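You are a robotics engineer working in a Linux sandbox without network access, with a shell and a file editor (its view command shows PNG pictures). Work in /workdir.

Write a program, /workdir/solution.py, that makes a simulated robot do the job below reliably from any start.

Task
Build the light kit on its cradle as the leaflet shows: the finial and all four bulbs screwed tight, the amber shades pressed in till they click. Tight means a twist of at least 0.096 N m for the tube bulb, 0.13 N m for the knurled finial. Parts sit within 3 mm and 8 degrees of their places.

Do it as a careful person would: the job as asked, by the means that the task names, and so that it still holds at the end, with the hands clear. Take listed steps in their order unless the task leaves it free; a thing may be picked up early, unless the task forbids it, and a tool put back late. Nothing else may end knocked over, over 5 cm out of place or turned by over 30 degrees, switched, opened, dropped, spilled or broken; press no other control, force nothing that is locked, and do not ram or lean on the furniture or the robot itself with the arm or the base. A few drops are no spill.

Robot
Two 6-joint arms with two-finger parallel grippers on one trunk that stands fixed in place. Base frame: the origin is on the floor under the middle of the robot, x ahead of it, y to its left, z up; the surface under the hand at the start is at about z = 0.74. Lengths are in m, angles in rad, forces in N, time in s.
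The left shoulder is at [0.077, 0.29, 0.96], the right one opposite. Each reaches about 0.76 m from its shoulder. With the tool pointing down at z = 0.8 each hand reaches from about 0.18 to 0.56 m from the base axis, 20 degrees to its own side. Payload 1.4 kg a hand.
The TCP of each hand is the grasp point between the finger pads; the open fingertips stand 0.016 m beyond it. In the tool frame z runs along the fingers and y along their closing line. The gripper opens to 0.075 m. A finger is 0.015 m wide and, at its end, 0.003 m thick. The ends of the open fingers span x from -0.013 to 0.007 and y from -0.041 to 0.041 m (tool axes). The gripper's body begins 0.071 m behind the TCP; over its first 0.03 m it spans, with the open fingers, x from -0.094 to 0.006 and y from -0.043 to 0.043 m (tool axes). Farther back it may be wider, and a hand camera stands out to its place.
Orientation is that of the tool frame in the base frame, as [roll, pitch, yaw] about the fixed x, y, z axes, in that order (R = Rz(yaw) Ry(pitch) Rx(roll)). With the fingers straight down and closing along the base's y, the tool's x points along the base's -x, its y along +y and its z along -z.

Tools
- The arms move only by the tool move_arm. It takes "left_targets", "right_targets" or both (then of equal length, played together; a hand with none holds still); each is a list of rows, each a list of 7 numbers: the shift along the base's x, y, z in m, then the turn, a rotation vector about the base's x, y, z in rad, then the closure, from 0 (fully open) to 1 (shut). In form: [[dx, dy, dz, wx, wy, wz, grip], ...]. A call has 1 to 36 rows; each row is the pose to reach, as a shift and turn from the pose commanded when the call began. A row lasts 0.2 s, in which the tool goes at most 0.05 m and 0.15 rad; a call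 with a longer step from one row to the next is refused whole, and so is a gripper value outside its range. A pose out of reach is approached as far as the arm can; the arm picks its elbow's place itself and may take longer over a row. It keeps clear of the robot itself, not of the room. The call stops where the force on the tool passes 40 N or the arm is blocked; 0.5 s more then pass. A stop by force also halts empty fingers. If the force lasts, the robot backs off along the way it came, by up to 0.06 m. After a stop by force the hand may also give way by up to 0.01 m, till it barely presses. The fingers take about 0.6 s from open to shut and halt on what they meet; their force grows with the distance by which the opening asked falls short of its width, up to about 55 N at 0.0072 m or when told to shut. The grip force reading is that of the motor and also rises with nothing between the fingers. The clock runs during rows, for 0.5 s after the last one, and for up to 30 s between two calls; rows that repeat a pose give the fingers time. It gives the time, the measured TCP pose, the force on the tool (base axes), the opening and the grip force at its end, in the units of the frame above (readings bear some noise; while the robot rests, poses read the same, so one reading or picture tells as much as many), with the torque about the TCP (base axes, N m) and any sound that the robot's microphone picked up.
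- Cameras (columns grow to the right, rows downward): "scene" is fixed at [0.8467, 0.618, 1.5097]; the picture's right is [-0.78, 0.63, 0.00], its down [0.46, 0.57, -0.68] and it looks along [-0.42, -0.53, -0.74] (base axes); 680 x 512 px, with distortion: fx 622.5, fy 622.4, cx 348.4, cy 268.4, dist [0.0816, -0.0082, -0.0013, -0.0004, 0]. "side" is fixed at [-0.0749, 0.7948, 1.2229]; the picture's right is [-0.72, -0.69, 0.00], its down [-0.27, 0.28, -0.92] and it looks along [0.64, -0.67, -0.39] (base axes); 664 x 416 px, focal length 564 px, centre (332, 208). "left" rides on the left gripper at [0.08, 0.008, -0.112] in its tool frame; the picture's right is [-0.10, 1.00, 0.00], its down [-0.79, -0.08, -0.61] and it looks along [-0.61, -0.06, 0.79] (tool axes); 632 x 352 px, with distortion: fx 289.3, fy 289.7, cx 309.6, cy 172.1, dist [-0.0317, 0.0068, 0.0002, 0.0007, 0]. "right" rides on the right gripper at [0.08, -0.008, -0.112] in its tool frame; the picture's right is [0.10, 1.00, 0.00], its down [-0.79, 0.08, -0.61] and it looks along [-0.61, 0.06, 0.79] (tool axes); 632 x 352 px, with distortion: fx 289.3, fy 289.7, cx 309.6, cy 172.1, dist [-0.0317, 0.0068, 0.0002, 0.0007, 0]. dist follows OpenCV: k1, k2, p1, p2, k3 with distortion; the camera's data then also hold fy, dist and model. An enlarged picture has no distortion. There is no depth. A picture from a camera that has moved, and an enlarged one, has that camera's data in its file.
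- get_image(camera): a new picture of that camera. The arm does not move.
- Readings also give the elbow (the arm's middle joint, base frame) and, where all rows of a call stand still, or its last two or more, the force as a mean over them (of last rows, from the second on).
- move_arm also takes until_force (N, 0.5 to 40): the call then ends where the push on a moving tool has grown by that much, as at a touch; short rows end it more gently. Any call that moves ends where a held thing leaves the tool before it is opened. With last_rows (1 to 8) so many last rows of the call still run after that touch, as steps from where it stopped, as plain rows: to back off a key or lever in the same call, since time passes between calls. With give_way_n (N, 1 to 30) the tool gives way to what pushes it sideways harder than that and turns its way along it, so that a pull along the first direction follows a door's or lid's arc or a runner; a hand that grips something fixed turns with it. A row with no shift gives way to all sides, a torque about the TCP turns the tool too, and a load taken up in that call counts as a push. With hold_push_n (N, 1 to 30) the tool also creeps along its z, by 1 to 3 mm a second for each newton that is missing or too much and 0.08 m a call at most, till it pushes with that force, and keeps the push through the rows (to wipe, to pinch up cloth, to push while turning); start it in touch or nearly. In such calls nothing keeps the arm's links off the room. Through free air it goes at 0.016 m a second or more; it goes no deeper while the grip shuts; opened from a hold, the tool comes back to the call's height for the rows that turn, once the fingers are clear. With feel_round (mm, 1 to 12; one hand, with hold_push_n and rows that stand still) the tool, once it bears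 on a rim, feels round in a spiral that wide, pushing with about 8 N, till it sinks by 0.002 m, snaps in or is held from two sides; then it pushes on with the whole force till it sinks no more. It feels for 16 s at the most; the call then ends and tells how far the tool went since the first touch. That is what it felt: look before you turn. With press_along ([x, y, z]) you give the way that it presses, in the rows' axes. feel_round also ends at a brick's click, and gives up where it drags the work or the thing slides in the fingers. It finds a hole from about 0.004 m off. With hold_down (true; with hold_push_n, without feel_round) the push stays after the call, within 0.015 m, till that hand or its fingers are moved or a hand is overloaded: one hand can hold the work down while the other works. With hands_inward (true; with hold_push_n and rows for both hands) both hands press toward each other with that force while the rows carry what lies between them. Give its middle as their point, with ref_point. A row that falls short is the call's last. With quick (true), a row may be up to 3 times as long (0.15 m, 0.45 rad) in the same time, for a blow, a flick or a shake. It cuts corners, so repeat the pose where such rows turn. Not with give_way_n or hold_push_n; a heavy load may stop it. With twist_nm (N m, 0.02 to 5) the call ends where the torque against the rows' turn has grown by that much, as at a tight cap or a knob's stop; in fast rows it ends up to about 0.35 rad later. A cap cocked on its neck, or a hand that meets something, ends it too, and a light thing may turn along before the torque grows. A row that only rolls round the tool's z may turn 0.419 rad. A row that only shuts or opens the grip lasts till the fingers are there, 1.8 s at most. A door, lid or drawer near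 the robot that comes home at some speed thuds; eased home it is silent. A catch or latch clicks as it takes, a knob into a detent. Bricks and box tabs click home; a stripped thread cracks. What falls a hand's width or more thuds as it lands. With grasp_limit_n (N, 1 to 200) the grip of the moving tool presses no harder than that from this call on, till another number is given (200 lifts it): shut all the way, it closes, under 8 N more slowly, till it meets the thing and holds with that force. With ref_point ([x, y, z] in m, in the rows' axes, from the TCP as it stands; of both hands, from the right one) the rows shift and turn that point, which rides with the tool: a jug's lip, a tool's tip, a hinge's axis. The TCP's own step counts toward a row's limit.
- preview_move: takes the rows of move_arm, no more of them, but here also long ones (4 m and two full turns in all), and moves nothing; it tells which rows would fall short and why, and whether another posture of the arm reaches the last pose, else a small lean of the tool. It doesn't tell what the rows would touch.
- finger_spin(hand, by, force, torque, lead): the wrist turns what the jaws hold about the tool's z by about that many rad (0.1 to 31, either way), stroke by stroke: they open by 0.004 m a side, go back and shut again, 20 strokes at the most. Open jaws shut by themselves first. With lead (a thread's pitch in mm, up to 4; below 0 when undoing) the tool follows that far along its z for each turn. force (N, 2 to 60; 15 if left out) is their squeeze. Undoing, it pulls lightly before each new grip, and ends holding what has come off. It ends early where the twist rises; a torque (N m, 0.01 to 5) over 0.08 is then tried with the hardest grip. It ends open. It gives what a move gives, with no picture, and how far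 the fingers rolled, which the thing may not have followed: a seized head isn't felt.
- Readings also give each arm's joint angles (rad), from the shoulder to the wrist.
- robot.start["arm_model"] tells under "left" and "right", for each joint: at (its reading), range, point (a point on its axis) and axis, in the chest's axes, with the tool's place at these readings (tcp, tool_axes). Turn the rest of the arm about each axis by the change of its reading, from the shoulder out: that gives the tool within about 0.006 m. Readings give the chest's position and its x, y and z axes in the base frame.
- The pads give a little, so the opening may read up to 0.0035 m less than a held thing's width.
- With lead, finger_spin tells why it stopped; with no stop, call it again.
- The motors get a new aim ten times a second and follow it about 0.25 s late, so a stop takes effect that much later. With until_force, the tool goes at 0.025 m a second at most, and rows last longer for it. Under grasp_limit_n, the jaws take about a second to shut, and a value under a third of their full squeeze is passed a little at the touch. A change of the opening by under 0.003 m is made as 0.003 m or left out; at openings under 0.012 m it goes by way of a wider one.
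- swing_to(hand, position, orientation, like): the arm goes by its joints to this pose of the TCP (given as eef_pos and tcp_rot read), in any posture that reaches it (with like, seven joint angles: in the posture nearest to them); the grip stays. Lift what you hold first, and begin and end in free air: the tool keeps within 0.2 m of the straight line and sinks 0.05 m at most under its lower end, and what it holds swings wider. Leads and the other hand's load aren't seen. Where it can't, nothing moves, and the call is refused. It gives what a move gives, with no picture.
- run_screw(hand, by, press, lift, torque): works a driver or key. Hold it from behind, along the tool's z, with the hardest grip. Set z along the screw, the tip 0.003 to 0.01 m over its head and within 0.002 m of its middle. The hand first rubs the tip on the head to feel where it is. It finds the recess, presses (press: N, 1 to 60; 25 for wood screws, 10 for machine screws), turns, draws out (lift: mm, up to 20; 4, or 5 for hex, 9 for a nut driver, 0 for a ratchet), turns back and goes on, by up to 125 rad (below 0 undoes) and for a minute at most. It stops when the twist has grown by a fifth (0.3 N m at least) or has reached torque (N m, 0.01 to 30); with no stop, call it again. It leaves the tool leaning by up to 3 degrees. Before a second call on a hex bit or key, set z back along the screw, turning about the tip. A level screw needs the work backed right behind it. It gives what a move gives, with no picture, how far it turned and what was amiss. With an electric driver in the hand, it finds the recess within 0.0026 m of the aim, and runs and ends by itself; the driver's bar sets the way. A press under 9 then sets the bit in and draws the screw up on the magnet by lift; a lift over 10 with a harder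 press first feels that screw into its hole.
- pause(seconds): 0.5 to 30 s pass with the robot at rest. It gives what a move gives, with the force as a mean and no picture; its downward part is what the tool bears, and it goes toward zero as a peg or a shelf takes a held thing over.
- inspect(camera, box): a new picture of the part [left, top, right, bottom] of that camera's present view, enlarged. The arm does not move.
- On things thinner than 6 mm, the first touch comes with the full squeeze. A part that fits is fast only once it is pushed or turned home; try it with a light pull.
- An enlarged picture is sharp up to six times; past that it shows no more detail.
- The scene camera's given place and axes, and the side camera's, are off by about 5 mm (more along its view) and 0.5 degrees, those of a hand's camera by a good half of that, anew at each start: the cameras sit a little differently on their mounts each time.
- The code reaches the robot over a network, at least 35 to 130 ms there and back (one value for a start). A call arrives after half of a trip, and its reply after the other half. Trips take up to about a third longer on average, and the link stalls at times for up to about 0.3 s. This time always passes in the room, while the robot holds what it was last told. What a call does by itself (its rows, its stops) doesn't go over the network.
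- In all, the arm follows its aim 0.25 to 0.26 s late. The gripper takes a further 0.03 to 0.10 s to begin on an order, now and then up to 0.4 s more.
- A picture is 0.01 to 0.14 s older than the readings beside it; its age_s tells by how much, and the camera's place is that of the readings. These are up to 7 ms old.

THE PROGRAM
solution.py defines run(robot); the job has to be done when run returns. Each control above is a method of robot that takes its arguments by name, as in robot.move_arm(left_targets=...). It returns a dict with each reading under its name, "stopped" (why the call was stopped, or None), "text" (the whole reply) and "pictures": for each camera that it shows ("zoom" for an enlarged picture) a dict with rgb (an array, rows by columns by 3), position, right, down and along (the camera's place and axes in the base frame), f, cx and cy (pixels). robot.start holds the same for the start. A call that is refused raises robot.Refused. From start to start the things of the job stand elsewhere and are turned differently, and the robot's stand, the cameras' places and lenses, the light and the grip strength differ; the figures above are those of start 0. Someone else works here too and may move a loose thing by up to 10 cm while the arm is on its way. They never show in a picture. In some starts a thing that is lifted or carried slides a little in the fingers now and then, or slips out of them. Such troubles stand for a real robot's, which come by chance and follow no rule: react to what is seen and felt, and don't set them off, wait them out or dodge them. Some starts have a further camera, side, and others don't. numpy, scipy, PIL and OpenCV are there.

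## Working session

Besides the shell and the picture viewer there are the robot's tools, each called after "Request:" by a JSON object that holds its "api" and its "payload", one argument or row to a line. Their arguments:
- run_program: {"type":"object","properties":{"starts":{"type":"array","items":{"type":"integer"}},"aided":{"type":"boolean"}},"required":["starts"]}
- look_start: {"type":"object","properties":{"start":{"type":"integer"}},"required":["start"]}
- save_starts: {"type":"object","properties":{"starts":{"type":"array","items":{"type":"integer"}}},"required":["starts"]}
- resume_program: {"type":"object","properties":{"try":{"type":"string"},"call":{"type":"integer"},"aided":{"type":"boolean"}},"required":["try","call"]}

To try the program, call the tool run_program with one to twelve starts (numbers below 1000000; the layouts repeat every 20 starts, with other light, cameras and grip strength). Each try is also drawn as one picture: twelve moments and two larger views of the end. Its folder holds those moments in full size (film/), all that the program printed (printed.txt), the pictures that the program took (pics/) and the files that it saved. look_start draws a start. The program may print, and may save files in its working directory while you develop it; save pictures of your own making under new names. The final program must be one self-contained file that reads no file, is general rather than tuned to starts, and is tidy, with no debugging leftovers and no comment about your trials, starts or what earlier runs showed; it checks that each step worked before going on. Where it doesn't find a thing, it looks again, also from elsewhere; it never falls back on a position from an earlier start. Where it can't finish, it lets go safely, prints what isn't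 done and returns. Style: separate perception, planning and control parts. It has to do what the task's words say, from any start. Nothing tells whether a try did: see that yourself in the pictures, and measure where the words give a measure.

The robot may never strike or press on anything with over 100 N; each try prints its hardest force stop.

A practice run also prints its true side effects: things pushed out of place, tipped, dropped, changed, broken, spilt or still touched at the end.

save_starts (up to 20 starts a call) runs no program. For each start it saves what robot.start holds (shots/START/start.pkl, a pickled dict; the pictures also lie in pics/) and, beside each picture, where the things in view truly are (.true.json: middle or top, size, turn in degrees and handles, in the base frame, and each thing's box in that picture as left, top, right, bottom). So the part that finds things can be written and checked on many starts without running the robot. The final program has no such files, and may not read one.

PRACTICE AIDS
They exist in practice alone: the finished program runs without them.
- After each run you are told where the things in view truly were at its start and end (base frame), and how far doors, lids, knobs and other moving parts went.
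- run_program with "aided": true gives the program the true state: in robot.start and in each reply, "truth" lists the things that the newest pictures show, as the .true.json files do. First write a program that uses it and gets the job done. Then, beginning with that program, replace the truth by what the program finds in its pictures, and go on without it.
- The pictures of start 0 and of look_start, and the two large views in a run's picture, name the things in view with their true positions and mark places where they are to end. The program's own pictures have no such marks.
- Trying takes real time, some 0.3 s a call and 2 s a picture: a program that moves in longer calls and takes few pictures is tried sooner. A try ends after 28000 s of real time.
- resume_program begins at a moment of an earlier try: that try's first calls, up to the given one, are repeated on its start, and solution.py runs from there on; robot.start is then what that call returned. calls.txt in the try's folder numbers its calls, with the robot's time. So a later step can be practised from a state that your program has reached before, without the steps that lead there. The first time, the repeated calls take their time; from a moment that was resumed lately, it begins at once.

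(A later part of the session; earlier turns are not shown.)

```bash
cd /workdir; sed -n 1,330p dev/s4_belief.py
```

```text
# ============================================================================
# Perception: what the program believes about the kit, the parts and the arms
# ============================================================================
# All poses from here on are in the kit's frame, in which the board's top is z = 0.


def spread(shift_mm, turn_degrees):
    """Standard deviations of a pose; each argument is one number or three."""
    return np.r_[np.broadcast_to(shift_mm, 3) * MM, np.broadcast_to(turn_degrees, 3) * DEG]


class Belief:
    """The joint covariance of small corrections to a set of frames."""

    def __init__(self):
        self.frames, self.cov = [], np.zeros((0, 0))

    def enrol(self, frame, sigma):
        self.frames.append(frame)
        self.cov = block_diag(self.cov, np.diag(np.square(sigma)))
        return np.arange(len(self.cov) - len(sigma), len(self.cov))

    def fade(self, slot, sigma, kept=0.0):
        """Forgets all but the share `kept` of what is known about some corrections."""
        self.cov[slot] *= kept
        self.cov[:, slot] *= kept
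        self.loosen(slot, sigma * np.sqrt(1 - kept ** 2))

    def loosen(self, slot, sigma):
        self.cov[slot, slot] += np.square(sigma)

    def observe(self, slot, step, sigma):
        """Takes in a direct measurement of some corrections."""
        gain = self.cov[:, slot] @ np.linalg.inv(self.cov[np.ix_(slot, slot)] + sigma ** 2 * np.eye(len(slot)))
        self.cov = self.cov - gain @ self.cov[slot]
        self.correct(gain @ step)

    def refresh(self):
        for frame in self.frames:
            frame.refresh()

    def correct(self, step):
        for frame in self.frames:
            frame.correct(step[frame.slot])
            frame.refresh()


class Frame:
    """An uncertain pose within a parent frame; its corrections turn it about the point `pivot`."""

    def __init__(self, belief, parent, local, sigma, pivot=(0, 0, 0)):
        self.belief, self.parent, self.local, self.pivot = belief, parent, local, pivot
        self.slot = belief.enrol(self, sigma)
        self.refresh()

    @property
    def above(self):
        return np.eye(4) if self.parent is None else self.parent.pose

    def refresh(self):
        self.pose = self.above @ self.local

    def correct(self, step):
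        self.local = shifted(hinge(carry(self.local, self.pivot), step[3:]) @ self.local, step[:3])

    def own_twists(self):
        return twist_map(self.above[:3, :3], carry(self.pose, self.pivot))

    def twists(self):
        """How the frame moves with each of the belief's corrections."""
        result = np.zeros((6, len(self.belief.cov))) if self.parent is None else self.parent.twists()
        result[:, self.slot] = self.own_twists()
        return result

    def put(self, at, sigma, parent=None, pivot=(0, 0, 0)):
        """Starts afresh from the pose `at`."""
        self.parent, self.pivot = parent, pivot
        self.local = inv(self.above) @ at
        self.belief.fade(self.slot, sigma)
        self.belief.refresh()


class Thing(Frame, Solid):
    """A solid whose pose is estimated. `support` is the share of its outline that the last look confirmed."""

    def __init__(self, belief, kind, at, sigma):
        Solid.__init__(self, kind, at)
        Frame.__init__(self, belief, None, at, sigma)
        self.support, self.mounted = np.nan, False


class BoardFrame(Frame, Board):
    """The board, which may lie a little off its usual place under the kit."""


class Joints(Frame):
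    """The tool's pose as the motors read it, corrected for each joint's offset, sag, play and drift."""
    PLAY = 0.004
    DRIFT = np.array([1.0, 1.0, 1.0, 2.0, 2.0, 2.0]) * 0.001
    SAG = np.array([0, 0, 0, 0.012, 0.025, 0])

    def __init__(self, belief, parent, linkage):
        self.linkage, self.angles, self.slack = linkage, linkage.rest, np.zeros(6)
        self.reading, self.terms = linkage.home, np.zeros((4, 6))
        self.terms[1] = self.SAG
        self.factors = np.array([np.ones(6), linkage.loads(self.angles), self.slack, np.ones(6)])
        sigma = np.r_[np.full(6, 0.025), 0.002 + self.SAG / 2, np.full(6, 0.002), self.DRIFT]
        super().__init__(belief, parent, linkage.home, sigma)

    @property
    def errors(self):
        return (self.factors * self.terms).sum(0)

    def read(self, angles, reading):
        travel, self.angles, self.reading = angles - self.angles, angles, reading
        self.slack = np.clip(self.slack + 2 * travel / self.PLAY, -1, 1)
        self.factors[1:3] = self.linkage.loads(angles), self.slack
        kept = 0.97 * np.exp(-np.abs(travel).sum())
        self.terms[3] *= kept
        self.belief.fade(self.slot[-6:], self.DRIFT, kept)
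        self.belief.refresh()

    def refresh(self):
        true, self.points, self.axes = self.linkage.forward(self.angles + self.errors)
        self.local = true @ inv(self.linkage.forward(self.angles)[0]) @ self.reading
        super().refresh()

    def correct(self, step):
        self.terms += step.reshape(4, 6)

    def own_twists(self):
        screws = twist_map(self.above[:3, :3], self.above[:3, 3]) @ np.c_[np.cross(self.points, self.axes), self.axes].T
        return np.hstack([screws * factor for factor in self.factors])


def read_tool(reply, name):
    return pose(Rotation.from_euler("xyz", reply[name + "_tcp_rot"]).as_matrix(), reply[name + "_eef_pos"])


class Arm:
    """Where an arm's fingers and its camera truly are."""

    def __init__(self, belief, base, name, start):
        chest = pose(nearest_rotation(np.array(start["chest axes"]).T), start["chest position"])
        self.name, self.linkage = name, Linkage(start["arm_model"][name], chest)
        self.given_mount = inv(read_tool(start, name)) @ View(start["pictures"][name]).pose
        self.foot = Frame(belief, base, np.eye(4), spread(5, 0.9), self.linkage.points[0])
        self.joints = Joints(belief, self.foot, self.linkage)
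        self.tool = Frame(belief, self.joints, np.eye(4), spread(3, 2.5))
        self.camera = Frame(belief, self.tool, self.given_mount, spread(4, 0.3))
        self.read(start)

    def read(self, reply):
        self.opening = reply[self.name + "_grip_width"]
        self.joints.read(np.array(reply[self.name + "_joint angles"])[Linkage.JOINTS], read_tool(reply, self.name))

    def read_view(self, view):
        self.joints.read(self.joints.angles, view.pose @ inv(self.given_mount))

    def lose_faith(self):
        """Becomes less sure of what has been learnt about the arm's joints."""
        self.foot.belief.loosen(self.foot.slot, spread(2, 0.3))
        self.foot.belief.loosen(self.joints.slot, np.outer([0.005, 0, 0, 0.015], [1, 1, 1, 2, 2, 2]).ravel())

    @property
    def shoulder(self):
        return carry(self.foot.pose, self.linkage.points[0])

    @property
    def limits(self):
        """The lowest and the highest readings of the joints; their ends hold for the true angles as well."""
        (low, high), offsets = self.linkage.range.T, self.joints.terms[0]
        return low - np.minimum(offsets, 0), high - np.maximum(offsets, 0)

    def angles_for(self, tools):
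        """The joint readings at a stack of true tool poses, leaving out sag; and the elbow's bend."""
        angles, bend = self.linkage.inverse(inv(self.foot.pose) @ tools @ inv(self.tool.local))
        return angles - self.joints.terms[0], bend - self.joints.terms[0, 2]

    def commands_for(self, tools, forces):
        """The poses to command so that the soft arm stands at true tool poses while forces act on the tool."""
        offsets, sag = self.joints.terms[:2]
        commands = []
        for tool, force, angles in zip(tools, forces, self.angles_for(tools)[0]):
            give = sag * self.linkage.loads(angles) + \
                (sag + 1 / Linkage.STIFFNESS) * self.linkage.torques(angles, force @ self.foot.pose[:3, :3])
            error = self.linkage.forward(angles + offsets)[0] @ inv(self.linkage.forward(angles - give)[0])
            commands.append(inv(self.foot.pose @ error) @ tool @ inv(self.tool.local))
        return commands


@dataclass
class Sight:
    """A view, the frame of its camera, some bodies, and a function that predicts their outline in it."""
    view: View
    camera: Frame
    bodies: list
    predict: callable


def match_outline(sight, cov, narrowing):
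    """Finds the edges near one sight's outline.

    Gives, for each body seen: the body, its twists against the camera, the information
    matrix and vector about that twist, and how well each of its points was confirmed.
    """
    view = sight.view
    view.pose = sight.camera.pose
    outline = sight.predict(view)
    if not len(outline):
        return []
    pull = view.pull(outline.points, outline.normals)
    lever, f = np.c_[pull, np.cross(outline.points, pull)], view.f[0]
    twists = {k: sight.bodies[k].twists() - sight.camera.twists() for k in np.unique(outline.owner)}
    doubt = np.zeros(len(outline))
    for k, twist in twists.items():
        own = outline.owner == k
        doubt[own] = np.sqrt(((lever[own] @ (twist @ cov @ twist.T)) * lever[own]).sum(1))
    tolerance = 1 + 0.2 * MM * norm(pull)
    reach = np.maximum(np.minimum(3 * doubt, 0.048 * f) * narrowing, 2 * tolerance)
    offset, weight = find_edges(view, outline, np.minimum(reach, 16))
    confirmed = np.minimum(2 * weight, 1) * (np.abs(offset) < reach / 2)
    weight = 0.4 * weight * (reach <= 16) / (1 + (4 * offset / reach) ** 2)
    matches = []
    for k, twist in twists.items():
        own = outline.owner == k
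        weighted = lever[own].T * weight[own] * np.clip(5 * confirmed[own].mean() - 0.75, 0, 1)
        middle = outline.points[own].mean(0)
        off_scale = np.r_[0.003 * (middle - view.eye), 0, 0, 0]
        misfit = twist_map(np.eye(3), middle) @ np.c_[np.diag(spread(0.12, 0.2)), off_scale]
        soften = np.linalg.inv(np.eye(6) + weighted @ lever[own] @ misfit @ misfit.T)
        matches.append((sight.bodies[k], twist, soften @ weighted @ lever[own], soften @ weighted @ offset[own],
                        confirmed[own]))
    return matches


def fit(belief, sights, rounds=8):
    """Corrects the belief till the outlines lie on the pictures' edges; tells how well each body was confirmed."""
    prior, total = np.linalg.inv(belief.cov), np.zeros(len(belief.cov))
    for narrowing in np.geomspace(1, 0.1, rounds):
        information, vector, confirmed = prior.copy(), -prior @ total, {}
        for sight in sights:
            for body, twist, matrix, pull, marks in match_outline(sight, belief.cov, narrowing):
                used = np.flatnonzero(twist.any(0))
                information[np.ix_(used, used)] += twist[:, used].T @ matrix @ twist[:, used]
                vector += twist.T @ pull
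                confirmed[body] = np.r_[confirmed.get(body, []), marks]
        step = np.linalg.solve(information, vector)
        belief.correct(step)
        total += step
    cov = np.linalg.inv(information)
    belief.cov = (cov + cov.T) / 2
    return confirmed


def snap(belief, sight, lose_faith):
    """Where the outline's place in the picture is too uncertain for `fit`, moves it as a whole onto the best edges.

    The sight's first body stands for all of them. Calls `lose_faith` first if they lie much farther off than expected.
    """
    view = sight.view
    view.pose = sight.camera.pose
    outline = sight.predict(view)
    if len(outline) < 15:
        return
    point = outline.points[norm(outline.pixels - outline.pixels.mean(0)).argmin()]
    pull = view.pull(np.array([point, point]), np.eye(2))
    lever = np.c_[pull, np.cross(point, pull)] @ (sight.bodies[0].twists() - sight.camera.twists())
    doubt = lever @ belief.cov @ lever.T
    shift = best_shift(view, outline, doubt)
    DEV.snapped(shift, doubt)  # DEV
    if shift @ np.linalg.solve(doubt + 4 * np.eye(2), shift) > 9:
        lose_faith()
        doubt = lever @ belief.cov @ lever.T
    if np.trace(doubt) > 3 ** 2:
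        belief.correct(belief.cov @ lever.T @ np.linalg.solve(doubt + np.eye(2), shift))


KIT = [("body", 0 * UP), ("stud", 0 * UP)] + [("socket", spot) for spot in SOCKET_SPOTS]


class Scene:
    """The kit, its parts and the two arms, kept up to date from readings and pictures."""
    FIXED = spread(0.05, 0.05)
    AHEAD = np.array([0.5, 0, 0.74 - TABLE])    # the frame's origin in the base frame, till the kit is found

    def __init__(self, robot):
        self.robot, self.belief = robot, Belief()
        self.base = Frame(self.belief, None, pose(p=-self.AHEAD), self.FIXED)
        self.arms = {name: Arm(self.belief, self.base, name, robot.start) for name in ("left", "right")}
        self.board = BoardFrame(self.belief, None, np.eye(4), spread((0.5, 0.5, 0.05), (0.02, 0.02, 0.1)))
        self.things = []
        self.lost = []      # spots near which a part went missing

    def add(self, kind, at, sigma):
        self.things.append(Thing(self.belief, kind, at, sigma))
        return self.things[-1]

    def forget(self, part):
        if part in self.things:
            self.things.remove(part)
            self.lost += [part.middle * (1, 1, 0)] * (part.kind in PARTS)

    def doubt_board(self, shift_mm=1):
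        """Allows for the board having slid."""
        self.belief.loosen(self.base.slot, shift_mm * spread((1, 1, 0), (0, 0, 0.2)))

    def lose_faith(self, arm):
        """Allows for things lying far from where an arm's camera expects them."""
        arm.lose_faith()
        self.doubt_board(8)

    @property
    def astray(self):
        """Whether the last look confirmed next to nothing of the many things that it should have shown."""
        supports = [thing.support for thing in self.things if thing.support >= 0 and not thing.parent]
        return len(supports) >= 6 and np.mean(supports) < 0.2

    def loose(self, kind):
        return [thing for thing in self.things if thing.kind == kind and not thing.mounted]

    def attach(self, arm, part, height):
        """Lets a part ride with the fingers, which have centred it at some height above its foot."""
        local, pivot = inv(arm.tool.pose) @ part.pose, UP * height
        local = hinge(carry(local, pivot), between(local[:3, 2], unit(local[:3, 2] * (1, 0, 1)))) @ local
        local = shifted(local, -carry(local, pivot) * (0, 1, 0))
        part.put(arm.tool.pose @ local, spread((0.7, 0.4, 0.7), (0.4, 1.5, 0.4)), arm.tool, pivot)
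```

```bash
cd /workdir; sed -n 330,620p dev/s4_belief.py
```

```text
    def without(self, part):
        return [thing for thing in self.things if thing is not part]

    def missing(self):
        """The kinds of which not all parts are accounted for."""
        return [kind for kind, count in PARTS.items() if sum(thing.kind == kind for thing in self.things) < count]

    def read(self, reply):
        for arm in self.arms.values():
            arm.read(reply)

    def hidden(self, view, points):
        return np.any([hand_cover(arm.tool.pose, arm.opening)(view, points) for arm in self.arms.values()], 0)

    def picture(self, arm, box=None):
        """A view from a hand's camera; it is taken again if the hand was still moving."""
        for _ in range(3):
            before = arm.joints.reading
            reply = self.robot.get_image(camera=arm.name) if box is None else \
                self.robot.inspect(camera=arm.name, box=[int(side) for side in box])
            view = View(next(iter(reply["pictures"].values())))
            view.call = self.robot.calls  # DEV
            arm.read_view(view)
            if norm(gap(before, arm.joints.reading)[:3]) < 1.5 * MM:
                break
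            DEV.say('moving', norm(gap(before, arm.joints.reading)[:3]) * 1000)  # DEV
        view.pose = arm.camera.pose
        return view

    def close_up(self, arm, view, points):
        """An enlarged picture of the part of `view` that shows some points."""
        pixels = view.project(points)
        half = np.clip((np.ptp(pixels, axis=0) / view.size).max() * 0.7, 0.1, 0.5) * view.size
        middle = np.clip((pixels.min(0) + pixels.max(0)) / 2, half, view.size - half)
        return self.picture(arm, np.r_[middle - half, middle + half])

    def sight(self, arm, view, bodies):
        return Sight(view, arm.camera, bodies,
                     lambda seen: predict_outline(seen, bodies, self.things, self.board, self.hidden))

    def rate(self, view, solid, motions, others, slack=0.5 * MM):
        """How well a view shows a solid, up to 1, after each of a stack of motions; about 0.08 is mere chance."""
        blur = max(1.5, slack * view.f[0] / norm(solid.middle - view.eye))
        strides = np.round((carry(motions, solid.middle) - solid.middle) / (9 * MM)) * 9 * MM
        hits, points = np.zeros((2, len(motions)))
        for stride in np.unique(strides, axis=0):
            own, near = (strides == stride).all(1), Solid(solid.kind, shifted(solid.pose, stride))
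            outline = predict_outline(view, [near], others + [near], self.board, self.hidden, spacing=4.0)
            hits[own], points[own] = sharpness(view, outline, motions[own] @ pose(p=-stride), blur, solid.shape.clear)
        return 0.08 + (hits - 0.08 * points) / (points.max() + 10)

    def track(self, view, part, motions):
        """Moves a part by the one of some motions that the view clearly favours; tells whether there was one."""
        if self.in_view(view, part, self.without(part)) < 0.1:
            return False
        travel = norm(carry(motions, part.points) - part.points).mean(1)
        scores = self.rate(view, part, motions, self.without(part)) - travel - 0.3 * norm(rotvec(motions[:, :3, :3]))
        DEV.sought(part, scores, travel < 1.5 * MM, motions)  # DEV
        if scores.max() < scores[travel < 1.5 * MM].max() + 0.03:
            return False
        part.local = inv(part.above) @ motions[scores.argmax()] @ part.pose
        part.refresh()
        return True

    def align(self, arm, views):
        """Fits everything to some views that were taken from one place."""
        sights = [self.sight(arm, view, [self.board] + self.things) for view in views]
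        confirmed = fit(self.belief, sights)
        for thing in self.things:
            marks = confirmed.get(thing, [])
            thing.support = np.mean(marks) if len(marks) >= 15 else np.nan
        DEV.looked(self, arm, sights, confirmed)  # DEV
        for view in views:
            view.pose = arm.camera.pose

    def in_view(self, view, solid, others):
        """The share of a solid's outline that a view can show."""
        whole = predict_outline(view, [solid], [solid], self.board, margin=-2000)
        return len(predict_outline(view, [solid], others + [solid], self.board, self.hidden)) / max(len(whole), 1)

    def look(self, arm, part=None, motions=None, sigma=None):
        """Fits everything to a new picture, and to an enlarged one of a part.

        The part may have crept by about `sigma`, or have made one of `motions`.
        """
        standing = [self.board] + [thing for thing in self.things if not thing.parent]
        for _ in range(3):
            views = [self.picture(arm)]
            snap(self.belief, self.sight(arm, views[0], standing), lambda: self.lose_faith(arm))
            views[0].pose = arm.camera.pose
            if motions is not None:
                self.belief.loosen(part.slot, sigma * (3 if self.track(views[0], part, motions) else 1))
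            if part is not None:
                views.append(self.close_up(arm, views[0], part.points))
            self.align(arm, views)
            if not self.astray:
                break
            DEV.say('ASTRAY')  # DEV
            self.lose_faith(arm)
        return views[0]

    def audit(self, arm, view):
        """Forgets the loose things that the last look didn't confirm and an enlarged picture doesn't show either."""
        for thing in [t for t in self.things if t.support < 0.15 and not (t.mounted or t.parent)]:
            if not self.astray and self.in_view(view, thing, self.without(thing)) > 0.6:
                seen = self.close_up(arm, view, thing.points)
                score = self.rate(seen, thing, shifts_within(3 * MM, 0.5 * MM), self.without(thing)).max()
                DEV.say('audit', thing.kind, thing.foot * 1000, 'sup %.2f score %.2f' % (thing.support, score))  # DEV
                if score < 0.14:
                    self.forget(thing)

    def look_at_loose(self, arm, part):
        """Looks at a loose part, which may have been nudged; tells whether it is there."""
        sigma = spread((0.5, 0.5, 0.1), 0.1 if part.plumb else 1)
        self.audit(arm, self.look(arm, part, shifts_within(8 * MM, MM), sigma))
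        return part in self.things and not part.support < 0.2

    def look_at_mounted(self, arm, part):
        """Looks at a part on the kit, which may sit higher or lower than thought; tells whether it is there."""
        self.look(arm, part, pose(p=np.outer(np.arange(-8, 30, 0.5) * MM, UP)), spread((0.1, 0.1, 0.5), 0.1))
        return not part.support < 0.2

    def look_at_held(self, arm, part):
        """Looks at a part between the fingers, which may have tipped there, or slid as far as their tips."""
        tool = arm.tool.pose
        farthest = part.points[:, 2].max() - carry(tool, FINGERTIPS)[:, 2].min()
        motions = [hinge(tool[:3, 3], tool[:3, 1] * tilt * DEG) @ pose(p=-UP * slide * MM)
                   for tilt in range(-18, 19, 2) for slide in range(-6, 6 + max(int(farthest / MM), 0))]
        self.look(arm, part, np.array(motions), spread((0.4, 0.1, 0.4), (0.1, 0.6, 0.1)))

    def look_at_fingers(self, arm):
        """A wide and an enlarged sight of a hand's fingers at their present opening."""
        view, opening = self.picture(arm), arm.opening
        tips = carry(arm.tool.pose, np.array([(0, -45, 16), (0, 45, 16), (-35, 0, -24)]) * MM)
        return [Sight(seen, arm.camera, [arm.tool], lambda v: finger_outline(v, arm.tool.pose, opening))
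                for seen in (view, self.close_up(arm, view, tips))]

    def find_mount(self, arm, looks):
        """Finds out where a hand's camera sits against its fingers, from several looks at them."""
        shifts, scores = np.array(list(itertools.product(np.arange(-12, 13) * MM, repeat=3))), 0
        for wide, _ in looks:
            wide.view.pose = arm.camera.pose
            scores += darkness(wide.view, wide.predict(wide.view), -shifts @ arm.tool.pose[:3, :3].T)
        self.belief.observe(arm.camera.slot[:3], shifts[scores.argmax()], 1.5 * MM)
        fit(self.belief, [sight for look in looks for sight in look])

    def find_kit(self, arm):
        """Looks for the kit and, if it is in view, makes its frame that of the scene."""
        view = self.picture(arm)
        mask = open_parts(view, [], self.hidden)
        bodies, scores = scan(view, mask, mask, "body", [np.eye(4)], ((-0.25, -0.6), (0.3, 0.6)), lambda spots: 0)
        best, kit, shifts = 0, None, shifts_within(30 * MM, 3 * MM)
        for yaw in np.arange(-45, 45, 3) * DEG:
            guess = bodies[scores.argmax()] @ pose(turn(yaw * UP))
            solids = [Solid(kind, guess @ pose(p=spot)) for kind, spot in KIT]
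            fits = likeness(view, predict_outline(view, solids, solids, Board(guess), spacing=6.0), shifts, 2.5, mask)
            if fits.max() > best:
                best, kit = fits.max(), shifts[fits.argmax()] @ guess
        DEV.say('kit', scores.max(), best, kit[:3, 3] + self.AHEAD, rotvec(kit[:3, :3]) / DEG)  # DEV
        if best < 0.15:
            return False
        self.base.put(inv(kit) @ self.base.pose, spread((25, 25, 8), (0.3, 0.3, 4)), pivot=kit[:3, 3] + self.AHEAD)
        kit_things = [self.add(kind, pose(p=spot), self.FIXED) for kind, spot in KIT]
        for thing in kit_things:
            thing.mounted = True
        self.look(arm)
        self.look(arm, kit_things[0])
        if np.nanmean([0] + [thing.support for thing in kit_things]) > 0.3:
            return True
        self.things = []
        self.base.put(pose(p=-self.AHEAD), self.FIXED)
        return False

    @staticmethod
    def has_room(spot, radius, solids):
        """Whether a circle on the ground is free of the lower parts of some solids."""
        for solid in solids:
            rings = carry(solid.pose, np.outer(np.linspace(0, solid.shape.height, 5), UP))
            if (norm((rings - spot)[:, :2]) < radius + solid.shape.radius)[rings[:, 2] < 0.035].any():
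                return False
        return True

    def has_prop(self, solid):
        """Whether a solid is near something on which it could lean."""
        def spine(thing):
            return carry(thing.pose, np.outer(np.linspace(0, thing.shape.height, 8), UP))

        return not self.board.covers(solid.points).all() or any(
            norm(spine(solid)[:, None] - spine(other)).min() < solid.shape.radius + other.shape.radius + 5 * MM
            for other in self.things)

    def refine(self, view, guesses, fallen):
        """The solid that a view shows best near some guesses, and how well its outline is seen.

        One that has `fallen` may lean on something.
        """
        patch, stay = Patch(view, self.board, open_parts(view, self.things, self.hidden)), np.eye(4)[None]

        def edges(solid, motions, size):
            return self.rate(view, solid, motions, self.things, 2 * MM * size)

        def judged(solid, handicap=0.0):
            outline = predict_outline(view, [solid], self.things + [solid], self.board, self.hidden)
            blur = max(1.5, MM * view.f[0] / norm(solid.middle - view.eye))
            score = edges(solid, stay, 0.2)[0] + likeness(view, outline, stay, blur)[0]
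            DEV.say('   lean' if handicap else '   rival', solid.kind, (solid.foot * 1000).round(), solid.axis, '%.2f %.2f' % (score, patch.share(solid, stay)[0]))  # DEV
            return score + patch.share(solid, stay)[0] - handicap, score, solid

        def resting(solid):
            level = solid.shape.lowest(solid.pose)
            return judged(climb(solid, level, spread((2.5, 2.5, 0), (0, 0, 6)), (1, 0.6, 0.3, 0.15), edges))

        def leaning(solid):
            level = solid.shape.lowest(solid.pose)
            solid = climb(solid, level, spread(4, 12), (1, 0.8, 0.6, 0.4),
                          lambda s, motions, _: patch.share(s, motions))
            return climb(solid, level, spread(2.5, 5), (1, 0.7, 0.4, 0.2),
                         lambda s, motions, size: edges(s, motions, size) + patch.share(s, motions))

        results = [resting(guess) for guess in guesses]
        leant = [leaning(result[2]) for result in sorted(results, key=lambda r: -r[0])[:2 * fallen]]
        results += [judged(solid, 0.1 if self.has_prop(solid) else 0.3) for solid in leant]
        best = max(results, key=lambda result: result[0])[2]
        if fallen and best.shape.flat:      # it looks much the same either way up
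            spot = np.r_[best.middle[:2], self.board.level(best.middle)]
            results += [resting(Solid(best.kind, best.shape.resting(spot, tilt))) for tilt in (0, np.pi)]
        return max(results, key=lambda result: result[0])[:0:-1]

    def confirm(self, arm, view, guesses, fallen):
        """Takes an enlarged picture of some rival guesses; if it bears one out, adds that part to the scene."""
        seen = self.close_up(arm, view, np.vstack([guess.points for guess in guesses]))
        guess, score = self.refine(seen, guesses, fallen)
        if score < 0.38:
            return False
        known, stand, spot = list(self.things), None, guess.middle * (1, 1, 0)
        on_stand = guess.kind in STANDS and guess.upright and guess.foot[2] < 0.01 and \
            (guess.kind == "bulb" or not fallen)
        if on_stand and self.has_room(spot, 0, self.loose(STANDS[guess.kind])):
            stand = self.add(STANDS[guess.kind], pose(p=spot), spread((3, 3, 0.1), 0.1))
        part = self.add(guess.kind, guess.pose, self.FIXED)
        ground, pivot = spot + UP * guess.shape.lowest(guess.pose), UP * guess.shape.height / 2
        if abs(guess.axis[2]) > np.cos(2 * DEG):
            part.put(guess.shape.resting(ground, np.pi * (guess.axis[2] < 0)), spread((3, 3, 0.5), 0.1))
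        else:
            lies_level = abs(guess.axis[2]) < 0.01 and abs(ground[2] - self.board.level(spot)) < 0.1 * MM
            part.put(guess.pose, spread((3, 3, 0.3 if lies_level else 1.5), 4), pivot=pivot)
        self.align(arm, [seen])
        DEV.tell('   fitted', part)  # DEV
        if stand:
            stand.put(pose(p=part.foot * (1, 1, 0)), spread((1, 1, 0.1), 0.1))
        if not part.support > 0.45:
            self.things = known
        return part in self.things

    def discover(self, arm, fallen, hints):
        """Adds the missing parts that the camera sees on the ground, where they may have `fallen`, or as hinted."""
        view = self.look(arm)
        self.audit(arm, view)
        for hint in hints:
            if hint.kind in self.missing() and \
                    self.rate(view, hint, shifts_within(2 * MM, MM), self.things).max() > 0.14:
                self.confirm(arm, view, [hint], fallen)
        mask = open_parts(view, self.things, self.hidden)
        strange, region = strange_parts(view, self.board, mask), GROUND if fallen else (BOARD.min(0), BOARD.max(0))
        guesses = Guesses({kind: scan(view, mask, strange, kind, rest_poses(kind, fallen), region, self.board.level)
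                           for kind in self.missing()})
        refuted = 0
        while refuted < 6 and (rivals := guesses.rivals(view, self.missing())):
            obstacles = [thing for thing in self.things if thing.kind not in STANDS.values()]
            possible = [guess for guess in rivals if self.has_room(guess.middle, 0.3 * guess.shape.radius, obstacles)
                        and self.in_view(view, guess, self.things) > (0.4 if fallen else 0.6)]
            DEV.say('rivals', len(rivals), len(possible), '%.2f' % guesses.scores.max())  # DEV
            if possible and possible[0] is rivals[0] and self.confirm(arm, view, possible, fallen):
                guesses.explain(view, open_parts(view, self.things[-1:], self.hidden))
                guesses.drop(self.things[-1])
            else:
                refuted += rivals[0] in possible
                for guess in possible if rivals[0] in possible else rivals[:1]:
                    guesses.drop(guess)
```

```bash
cd /workdir; cat dev/s6_control.py; cat dev/s1_base.py
```

```text
# ============================================================================
# Control
# ============================================================================


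class Setback(Exception):
    """A step went wrong in a way that another attempt may mend."""


class Hand:
    """Moves one hand to true poses in the kit's frame."""
    FREE = np.zeros(3)
    ROWS = 24       # in one call, so that it turns by less than half a turn

    def __init__(self, robot, scene, name):
        self.robot, self.scene, self.name, self.arm = robot, scene, name, scene.arms[name]
        self.closure, self.reply = 0.0, robot.start
        self.part = None                # what it carries
        self.load = self.FREE           # the force on the tool for which the present command allows
        self.shortfall = np.zeros(6)    # how much further it was told to go than it went

    @property
    def pose(self):
        return self.arm.tool.pose

    @property
    def force(self):
        return norm(self.reply[self.name + "_contact_force"])

    @property
    def twist(self):
        """The torque, in N m, with which the hand turns something clockwise as seen from above."""
        return self.reply[self.name + "_ft_torque"][2]

    @property
    def heard(self):
        return str(self.reply.get("heard", ""))

    def send(self, shifts, **options):
        """Plays rows of six numbers with the present grip; tells why they were stopped, or None."""
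        rows, before = [[*map(float, shift), self.closure] for shift in shifts], self.arm.joints.reading
        self.reply = self.robot.move_arm(**{self.name + "_targets": rows}, **options)
        self.scene.read(self.reply)
        self.shortfall = self.shortfall + shifts[-1] - gap(before, self.arm.joints.reading)
        stop = self.reply["stopped"] or ("out of reach" if "out of reach" in self.reply["text"] else None)
        DEV.moved(self, rows, options)  # DEV
        if stop:
            self.load, self.shortfall = self.FREE, np.zeros(6)
        if self.part and ("left the tool" in (stop or "") or self.arm.opening < self.part.shape.radius / 2):
            raise Setback(f"the {self.part.kind} left the fingers")
        return stop

    def follow(self, poses, loads=None, **options):
        """Goes through poses, one a row, bearing a force at each; tells why it was stopped, or None."""
        loads = np.broadcast_to(self.FREE if loads is None else loads, (len(poses), 3))
        poses = np.concatenate([[self.pose], within_limits(self.arm, poses)])
        commands = short_steps(self.arm.commands_for(poses, np.vstack([self.load, loads])))
        self.load = loads[-1]
        for first in range(0, len(commands) - 1, self.ROWS):
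            stop = self.send([gap(commands[first], T) for T in commands[first + 1:first + 1 + self.ROWS]], **options)
            if stop:
                return stop
        return None

    def glide(self, goal, **options):
        """Goes straight to a pose."""
        return self.follow(pace([self.pose, goal], 0.015, 0.1), **options)

    def travel(self, goal):
        """Goes to a pose over everything that stands in between."""
        points, relief = hand_points(self.arm.opening), Relief(self.scene.without(self.part), 15 * MM)
        relief.top = np.maximum(relief.top, max((SHAPES[kind].height for kind in self.scene.missing()), default=TABLE))
        if self.part:
            points = np.vstack([points, carry(inv(self.pose), self.part.points)])
            route = plan_carrying(self.arm, self.part, goal, points, relief)
        else:
            route = plan_route(self.arm, self.pose, goal, points, relief)
        stop = self.follow(pace(route, 0.03, 0.12))
        if stop:
            raise Setback(f"the {self.name} hand was {stop}")

    def settle(self, goal, sideways, upward):
        """Corrects the soft arm's place till it is near enough to a pose; fails if something keeps it far from it."""
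        self.shortfall, leeway = np.zeros(6), max(3 * MM, 1.7 * upward)
        for _ in range(6):
            error = gap(self.pose, goal)
            if norm(error[:2]) < sideways and abs(error[2]) < upward and norm(error[3:5]) < 1.2 * DEG:
                return
            self.glide(goal)
            if norm(self.shortfall[:3]) > 18 * MM and self.force > 6:       # it bears on something
                DEV.say('bears', gap(self.pose, goal) * 1000, self.shortfall * 1000)  # DEV
                self.ease()
                leeway += 2 * MM
                break
        error = gap(self.pose, goal)
        DEV.say('unsettled', error * 1000, self.shortfall * 1000)  # DEV
        if norm(error[:2]) > sideways + 2 * MM or abs(error[2]) > upward + leeway:
            self.ease()
            raise Setback(f"the {self.name} hand doesn't get to its place")

    def check_line(self, goal):
        """Fails if the hand is too far from a pose to go straight there with a part between its open fingers."""
        if norm(gap(self.pose, goal)[:3]) > 12 * MM:
            raise Setback(f"the {self.name} hand is off its line")

    def ease(self):
        """Takes back the part of its last commands that the hand couldn't follow."""
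        rows = 1 + int(max(norm(self.shortfall[:3]) / 0.03, norm(self.shortfall[3:]) / 0.1))
        self.send(np.outer(np.arange(1, rows + 1) / rows, -self.shortfall))
        self.shortfall = np.zeros(6)

    def lower(self, goal):
        """Goes down to a pose, or till the hand meets something."""
        for _ in range(4):
            height, self.shortfall = self.pose[2, 3], np.zeros(6)
            if not self.glide(goal, until_force=4) and self.shortfall[2] < -3 * MM:
                self.shortfall *= (0, 0, 0.7, 0, 0, 0)
                self.ease()
            if self.pose[2, 3] < goal[2, 3] + 7 * MM or self.pose[2, 3] > height - MM:
                return

    def drag(self, touch, way):
        """Goes down toward a pose, bears lightly on what it meets, and draws that along."""
        self.settle(shifted(touch, UP * 17 * MM), MM, 3 * MM)
        self.lower(shifted(touch, -UP * 8 * MM))
        self.follow(pace([self.pose, shifted(self.pose, way + 5 * MM * unit(way))], 0.006, 0.1), 4 * UP)
        self.glide(shifted(self.pose, UP * 40 * MM))

    def press(self, force):
        """Pushes down on what it holds, up to a force in N, and lets up again, without leaving its place.

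        The push leans a little with the fingers, which spares the soft wrist.
        """
        outward = unit((self.pose[:3, 3] - self.arm.shoulder) * (1, 1, 0))
        way = UP - 0.45 * (self.pose[:3, 2] @ outward) * outward
        levels = np.arange(force, 0, -0.5)
        commands = self.arm.commands_for(np.array([self.pose] * len(levels)), np.outer(levels, way))
        peak = next(level for level, T in zip(levels, commands) if norm(gap(commands[-1], T)[:3]) < 0.19)
        shares = np.r_[np.linspace(0, 1, 14)[1:], 1, np.linspace(1, 0, 10)]
        DEV.say('press', peak)  # DEV
        self.follow(np.array([self.pose] * len(shares)), np.outer(shares * peak, way))

    def screw_poses(self, place, angles):
        """The poses that follow the thread of a place clockwise by some angles."""
        drops = np.outer(angles * THREADS[place.kind][0] / (2 * np.pi), UP)
        return shifted(hinge(place.foot, -np.outer(angles, UP)) @ self.pose, -drops)

    def turn_screw(self, place, last_yaw, push=0.0):
        """Turns what it holds clockwise as far as a yaw, pushing with some N; tells whether it met resistance."""
        angle = yaw_of(self.pose) - last_yaw
        poses = self.screw_poses(place, np.linspace(0, angle, 2 + int(abs(angle) / 0.125))[1:])
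        stop = self.follow(poses, push * UP, twist_nm=0.14)
        if push and not stop:
            self.follow(self.pose[None])
        return bool(stop) or self.twist > 0.14

    def tighten(self, place, last_yaw):
        """Turns on in small steps till the twist is well over what is tight; gives the highest twist felt."""
        highest = 0
        for _ in range(14):
            poses = self.screw_poses(place, np.array([3, 3]) * DEG)
            if highest > THREADS[place.kind][1] + 0.2 or yaw_of(self.pose) < last_yaw - 5 * DEG or \
                    joint_room(self.arm, poses).min() < 0.055:
                break
            self.follow(poses)
            highest = max(highest, self.twist)
            print('%.2f' % self.twist, end=' ')  # DEV
        return highest

    def set_opening(self, width):
        """Sets the opening for the next move."""
        self.closure = float(np.clip(1 - width / 0.075, 0, 1))

    def open(self, width):
        self.part = None
        self.set_opening(width)
        self.send(np.zeros((1, 6)))

    def holds(self, kind):
        """Whether the opening is that of fingers shut on a part of some kind."""
        return self.closure == 1 and -7 * MM < self.arm.opening - 2 * SHAPES[kind].radius < 2 * MM

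    def squeeze(self, kind):
        self.closure = 1.0
        self.send(np.zeros((1, 6)), grasp_limit_n=GRIPS[kind].force)
        if not self.holds(kind):
            raise Setback(f"the fingers missed the {kind}")
"""Builds the four-lamp light kit on its cradle.

Order of the leaflet: centre cap, neck, finial, shade cups, sleeves, bulbs, shades.

The file has these parts: geometry, models of the things, perception, planning,
control, and the job itself. Lengths are in m and angles in rad, unless a name
or a docstring says mm or degrees. A pose is a 4 x 4 matrix.
"""
import functools
import itertools
from dataclasses import dataclass

import cv2
import numpy as np
from scipy.linalg import block_diag
from scipy.spatial import ConvexHull
from scipy.spatial.transform import Rotation

# ============================================================================
# Geometry
# ============================================================================

MM = 0.001
DEG = np.pi / 180
UP = np.array([0.0, 0.0, 1.0])


def norm(v):
    return np.linalg.norm(v, axis=-1)


def unit(v):
    return v / np.maximum(norm(v), 1e-12)[..., None]


def turn(rotvec):
    return Rotation.from_rotvec(rotvec).as_matrix()


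def rotvec(R):
    return Rotation.from_matrix(R).as_rotvec()


def pose(R=np.eye(3), p=(0, 0, 0)):
    T = np.zeros(np.broadcast_shapes(np.shape(R)[:-2], np.shape(p)[:-1]) + (4, 4))
    T[..., :3, :3], T[..., :3, 3], T[..., 3, 3] = R, p, 1
    return T


def inv(T):
    return pose(T[:3, :3].T, -T[:3, :3].T @ T[:3, 3])


def carry(T, points):
    """The points as pose T places them; a stack of poses gives a stack of results."""
    points = np.asarray(points)
    origin = T[..., :3, 3] if points.ndim == 1 else T[..., None, :3, 3]
    return points @ np.swapaxes(T[..., :3, :3], -1, -2) + origin


def shifted(T, by):
    return pose(T[..., :3, :3], T[..., :3, 3] + by)


def moved(T, twist):
    """T shifted by twist[:3] and turned about its own origin by twist[3:]."""
    return pose(turn(twist[3:]) @ T[:3, :3], T[:3, 3] + twist[:3])


def gap(A, B):
    """The twist that takes pose A to pose B."""
    return np.r_[B[:3, 3] - A[:3, 3], rotvec(B[:3, :3] @ A[:3, :3].T)]


def hinge(point, by):
    """The motion that turns about a point by a rotation vector."""
    R = turn(by)
    return pose(R, point - R @ point)


def between(a, b):
    """The shortest rotation vector that takes direction a to direction b."""
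    axis = np.cross(a, b)
    return unit(axis) * np.arctan2(norm(axis), a @ b)


def angle_about(axis, a, b):
    """The angle by which direction a has to turn about an axis to face like b."""
    return np.arctan2((axis * np.cross(a, b)).sum(-1), (a * b).sum(-1) - (a * axis).sum(-1) * (b * axis).sum(-1))


def tilt_of(T):
    return np.arccos(np.clip(T[..., 2, 2], -1, 1))


def twist_map(R, origin):
    """Turns a twist about `origin`, given in the axes R, into one about the world's origin."""
    return np.block([[R, np.cross(origin, R.T).T], [np.zeros((3, 3)), R]])


def nearest_rotation(M):
    u, _, vt = np.linalg.svd(M)
    return u @ vt


def hand_axes(yaw, lean):
    """Tool axes with a level closing line; the fingers lean from straight down toward yaw."""
    return turn(np.multiply.outer(yaw, UP)) @ turn([0, -lean, 0]) @ np.diag([-1.0, 1.0, -1.0])
```

```bash
cd /workdir; cat dev/devkit.py | sed -n 1,140p; cat dev/lg.sh; grep -n "ASTRAY\|Setback\|PLAN\|snap" runs/038_start105/log.txt | cut -c1-200 | head -80
```

```text
import pickle, os, sys, time, json
np.set_printoptions(precision=2, suppress=True, linewidth=170)
class Proxy:
    def __init__(s, robot): s._r = robot; s.start = robot.start; s.Refused = robot.Refused; s.calls = 0; s.truth = dict(robot.start).get('truth'); s.time = robot.start['time']
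    def __getattr__(s, name):
        f = getattr(s._r, name)
        def call(**kw):
            r = f(**kw); s.calls += 1
            if r.get('truth') is not None: s.truth = r['truth']
            s.time = r.get('time', s.time)
            return r
        return call
class Dev:
    robot = None; n = 0; verbose = 1; images = True; log = []
    def wrap(s, robot): s.robot = Proxy(robot); return s.robot
    def say(s, *a, **k): print('[%d %.0fs]' % (s.robot.calls, s.robot.time), *a, flush=True, **k)
    stop_after = None; resume = None
    skip = False
    def missing(s, job):
        s.say('missing', job.scene.missing())
        if s.skip:
            for kind in job.scene.missing():
                print('Setback SKIP', kind); s.robot.get_image(camera='scene')
                PARTS[kind] -= 1; job.todo.remove([p for p in job.todo if p.kind == kind][-1])
            if s.skip == job.todo[0].name: pass
    def lifted(s, job): pass
    def setback(s, job): s.robot.get_image(camera='scene'); s.save(job, 'setback')
    def enough(s, job): return s.stop_after and s.stop_after not in [p.name for p in job.todo]
    def plan(s, part, goal, p): s.say('PLAN', s.describe(part, goal, p))
    def describe(s, part, goal, p):
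        ends = [p.hold.tool(T, spin) for T, spin in ((part.pose, p.take_spin), (goal.home, p.put_spin))]
        return '%s %s %s%s c%.2f h%.0f l%.0f b%.0f %s %s' % (goal.name + (str((goal.foot * 1000).round()) + str(goal.home[:3, 2].round(1)) if goal.name == 'board' else ''), p.arm.name, (part.foot[:2] * 1000).round(), '' if part.axis[2] > .99 else part.axis.round(2), p.cost, p.hold.height * 1000, p.hold.lean / DEG, p.hold.setback * 1000,
            ' '.join('%.0f/%.0f' % (yaw_of(T) / DEG, np.arctan2(-T[2, 0], -T[2, 2]) / DEG) for T in ends), (np.array(p.sweep) / DEG).round())
    def run(s, robot):
        robot = s.wrap(robot); out = sys.stdout; sys.stdout = open('log.txt', 'w', buffering=1)
        try:
            if s.resume:
                start = os.getcwd().split('_start')[-1]
                job = s.load(s.resume.replace('#', start))
            else: job = Job(robot)
            job.work()
        except Exception:
            import traceback; print('Setback CRASH', traceback.format_exc())
        finally:
            sys.stdout = out; L = open('log.txt').read().split('\n')
            print('%d calls %.0f s;' % (robot.calls, robot.time), sum(l.startswith('Done') for l in L), 'done;', *[l[8:70] + ';' for l in L if 'Setback' in l and 'injected' not in l][:8], L[-2][:100])
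    def looked(s, scene, arm, sights, confirmed, part=None):
        s.n += 1
        allm = np.concatenate([[0.], *confirmed.values()])
        low = ['%s%.2f' % (getattr(b, 'kind', 'tool'), np.mean(m)) for b, m in confirmed.items() if len(m) >= 15 and np.mean(m) < 0.25 and getattr(b, 'kind', '') in PARTS and not b.mounted]
        if s.verbose and (low or s.verbose > 1): s.say('look', s.n, arm.name, '%d pts %.2f' % (len(allm), allm.mean()), *low)
        with open('looks.pkl', 'ab') as f:
            pickle.dump(dict(n=s.n, arm=arm.name, calls=[g.view.call for g in sights], cam=arm.camera.pose, board=scene.board.pose, things=[(t.kind, t.pose, t.parent is not None, t.support) for t in scene.things], hands=[(a.tool.pose, a.opening) for a in scene.arms.values()], part=scene.things.index(part) if part in scene.things else None), f)
        if not s.images: return
        ims = []
        for g in sights:
            v = g.view; v.pose = g.camera.pose; o = g.predict(v); im = v.rgb.astype(np.uint8).copy()
            for p in o.pixels: cv2.circle(im, tuple(np.round(p * 16).astype(int).tolist()), 14, (255, 0, 0), -1, cv2.LINE_AA, 4)
            ims.append(cv2.resize(im, (632, 352)))
        cv2.imwrite('look%03d.jpg' % s.n, np.hstack(ims)[:, :, ::-1], [cv2.IMWRITE_JPEG_QUALITY, 88])
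    def moved(s, hand, rows, options):
        r = hand.reply; h = hand.name
        if s.verbose > 1 or r['stopped'] or 'reach' in r['text'] or 'heard' in r:
            extra = [l for l in r['text'].split('\n') if not l.startswith(('left_', 'right_', 'time', 'chest', 'left joints', 'right joints'))]
            s.say(h[0], len(rows), 'rows', hand.pose[:3, 3] * 1000, 'F', np.array(r[h + '_contact_force']), 'T', np.array(r[h + '_ft_torque']), 'w %.1f g %.0f' % (r[h + '_grip_width'] * 1000, r[h + '_gripper_force']), options or '', *[e[:150] for e in extra])
    def snapped(s, shift, doubt):
        m = shift @ np.linalg.solve(doubt + 4 * np.eye(2), shift)
        if m > 6: s.say('SURPRISE %.0f' % m, shift, np.sqrt(doubt.diagonal()))
    def sought(s, part, scores, slight, motions):
        if scores.max() > scores[slight].max() + 0.03: s.say('JUMP', part.kind, '%.2f>%.2f' % (scores.max(), scores[slight].max()), gap(part.pose, motions[scores.argmax()] @ part.pose) * 1000)
    def tell(s, tag, part):
        s.say(tag, '#%d' % s.n, part.kind, (part.foot * 1000).round(1), 'tilt', (part.axis[:2] / DEG).round(1) if part.upright else part.axis, 'sup %.2f' % part.support)
    def save(s, obj, tag=''):
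        class P(pickle.Pickler):
            def persistent_id(p, o):
                if isinstance(o, type) and globals().get(o.__name__) is o: return ('cls', o.__name__)
                if isinstance(o, Shape): return ('shape', [k for k, v in SHAPES.items() if v is o][0])
                if o is s.robot: return ('robot', '')
                if isinstance(o, dict) and 'pictures' in o and 'text' in o: return ('reply', {k: v for k, v in o.items() if k != 'pictures'})
        with open('ck%04d.pkl' % s.robot.calls, 'wb') as f: P(f).dump((obj, s.robot.calls, s.n))
        s.say('checkpoint', tag)
    def load(s, path):
        class U(pickle.Unpickler):
            def persistent_load(u, pid): return {'cls': lambda n: globals()[n], 'shape': lambda n: SHAPES[n], 'robot': lambda n: s.robot, 'reply': lambda d: d}[pid[0]](pid[1])
        obj, calls, s.n = U(open(path, 'rb')).load()
        if s.robot: s.robot.calls = calls
        return obj
DEV = Dev()
def nominal(scene):
    c = np.array([.523, .16]); parts = {}
    def add(k, x, y, z=0.):
        t = scene.add(k, pose(p=(x - c[0], y - c[1], z)), spread((1, 1, .1), .1)); parts.setdefault(k, []).append(t)
    add('cap', .383, .16); add('neck', .383, .228); add('pin', .383, .228); add('finial', .383, .092)
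    for x in (.503, .593):
        for y in (-.11, -.02): add('cup', x, y)
    for y in (.296, .354, .412, .47): add('sleeve', .413, y); add('peg', .413, y)
    for y in (.035, -.028, -.091, -.154): add('bulb', .413, y, .003); add('holder', .413, y)
    for x in (.498, .593):
        for y in (.335, .43): add('shade', x, y)
    return parts
#!/bin/bash
# lg.sh RUN : compact log
sed -e 's/ rows \[/ r [/' -e "s/{'until_force': [0-9]*} stopped in row \([0-9]*\).*/UF\1/" -e "s/{'twist_nm': [0-9.]*} stopped in row \([0-9]*\).*/TW\1/" -e 's/  */ /g' -e 's/\[ /[/g' -e 's/0000000000000001//' /workdir/runs/$1/log.txt | grep -v -e checkpoint | cut -c1-${2:-170}
73:[63 72s] PLAN cap left [-140.   -0.] c0.57 h5 l15 b14 -25/15 -20/15 [-115.   75.]
84:[89 99s] PLAN neck left [-140.   68.] c0.18 h13 l20 b8 -10/20 -15/20 [-105.   70.]
95:[115 124s] PLAN finial left [-140.  -68.] c0.78 h9 l25 b11 -35/25 -15/25 [-105.   70.]
105:[147 163s] PLAN finial left [-0. -0.] c0.60 h9 l20 b11 -15/20 -15/20 [-120.   85.]
127:[277 388s] PLAN far right cup right [  70. -270.] c1.23 h8 l45 b14 30/45 40/45 [15. 75.]
129:[281 399s] ASTRAY
131:[283 399s] ASTRAY
133:[285 399s] ASTRAY
135:[297 408s] ASTRAY
137:[299 408s] ASTRAY
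139:[301 408s] ASTRAY
141:[304 414s] ASTRAY
143:[306 414s] ASTRAY
148:Setback: the cup isn't where it should be
160:[318 427s] PLAN far right cup left [ -20. -180.] c1.76 h8 l40 b13 -10/40 -20/40 [-60. -15.]
162:[322 443s] ASTRAY
166:[324 443s] ASTRAY
171:Setback: the left hand is off its line
173:[335 454s] PLAN far right cup left [ -20. -180.] c1.69 h8 l40 b13 -10/40 -20/40 [-70. -15.]
185:[364 480s] PLAN far left cup left [ -20. -270.] c2.02 h8 l40 b13 -85/40 20/40 [15. 55.]
198:[395 512s] PLAN near right cup right [  68. -321.] c0.54 h8 l20 b12 15/20 50/20 [  5. 100.]
204:Setback: the cup isn't where it should be
223:[408 528s] PLAN near right cup right [  69. -321.] c0.76 h8 l30 b13 15/30 45/30 [ 0. 90.]
234:[432 564s] PLAN board[ -23. -141.    0.][0. 0. 1.] right [  70. -180.] c1.31 h8 l40 b13 35/40 90/40 [ 85. 105.]
244:[459 591s] PLAN near left cup left [ -21. -143.] c0.62 h8 l20 b12 -30/20 -10/20 [-115.   95.]
257:[489 628s] PLAN far right sleeve left [-110.  310.] c0.73 h24 l40 b11 25/40 -20/40 [-65.  25.]
268:[514 657s] PLAN far left sleeve left [-111.  252.] c0.41 h24 l30 b11 20/30 -5/30 [-55.  40.]
279:[541 687s] PLAN near right sleeve left [-110.  136.] c0.16 h24 l15 b10 25/15 -30/15 [-140.   80.]
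292:[567 716s] PLAN near left sleeve left [-110.  194.] c0.22 h24 l20 b10 -10/20 -10/20 [-115.   95.]
303:[595 746s] PLAN far right bulb left [-109. -314.] c1.90 h46 l45 b4 -25/45 -20/45 [-70.  25.]
313:[628 784s] PLAN far right bulb left [ 74. -74.] c1.74 h46 l45 b4 -20/45 -20/45 [-75.  30.]
333:[734 940s] PLAN far left bulb left [-110. -251.] c1.38 h46 l35 b0 -55/35 -5/35 [-60.  45.]
344:[766 980s] PLAN far left bulb left [74. 74.] c1.31 h46 l35 b0 -5/35 -5/35 [-65.  50.]
365:[861 1127s] PLAN near right bulb left [-110. -188.] c0.49 h46 l15 b0 -45/15 -30/15 [-140.   80.]
378:[898 1176s] PLAN near right bulb left [-74. -74.] c0.49 h46 l15 b0 -30/15 -30/15 [-140.   80.]
391:[957 1286s] PLAN near left bulb left [-110. -125.] c0.55 h46 l5 b0 -80/5 -10/5 [-125.  105.]
405:[994 1334s] PLAN near left bulb left [-74.  75.] c0.39 h46 l5 b0 -10/5 -10/5 [-125.  105.]
421:[1071 1470s] PLAN far right shade left [-26. 270.] c1.15 h78 l50 b0 10/50 -20/50 [-60. -20.]
437:[1121 1523s] PLAN far right shade left [ 74. -74.] c0.87 h78 l40 b0 -20/39 -20/40 [-65. -20.]
443:[1133 1540s] l 24 rows [ 76.17 -74.15 126.69] F [ 1.7 -0.5  0.3] T [ 0.01 -0.03  0.02] w 56.9 g 39  heard: snap
447:[1137 1542s] PLAN far left shade left [ 69. 271.] c0.96 h78 l45 b0 15/45 -25/45 [-50. -20.]
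458:[1174 1583s] PLAN far left shade left [75. 74.] c0.59 h78 l35 b0 -20/35 -20/35 [-65.  50.]
463:[1184 1598s] l 24 rows [ 73.83  73.88 122.27] F [-2.8  0.8 -0.2] T [ 0.01 -0.07 -0.01] w 56.9 g 39  heard: snap
468:[1189 1601s] PLAN near right shade left [-25. 175.] c0.29 h78 l25 b0 5/25 -30/25 [-95.  35.]
479:[1221 1638s] PLAN near right shade left [-75. -75.] c0.10 h78 l15 b0 -30/15 -30/15 [-140.   80.]
484:[1231 1654s] l 24 rows [-75.54 -74.61 123.88] F [ 0.4 -0.7 -0.7] T [-0.05 -0.01  0.01] w 58.1 g 41  heard: snap
488:[1235 1656s] PLAN near left shade left [ 70. 175.] c0.41 h78 l30 b0 5/30 -10/30 [-85.  65.]
499:[1268 1693s] PLAN near left shade left [-74.  74.] c0.01 h78 l5 b0 -10/5 -10/5 [-125.  105.]
504:[1280 1712s] l 24 rows [-74.    75.1  125.06] F [-1.7  1.1  0.8] T [-0.01 -0.01 -0.03] w 58.1 g 39  heard: snap
```

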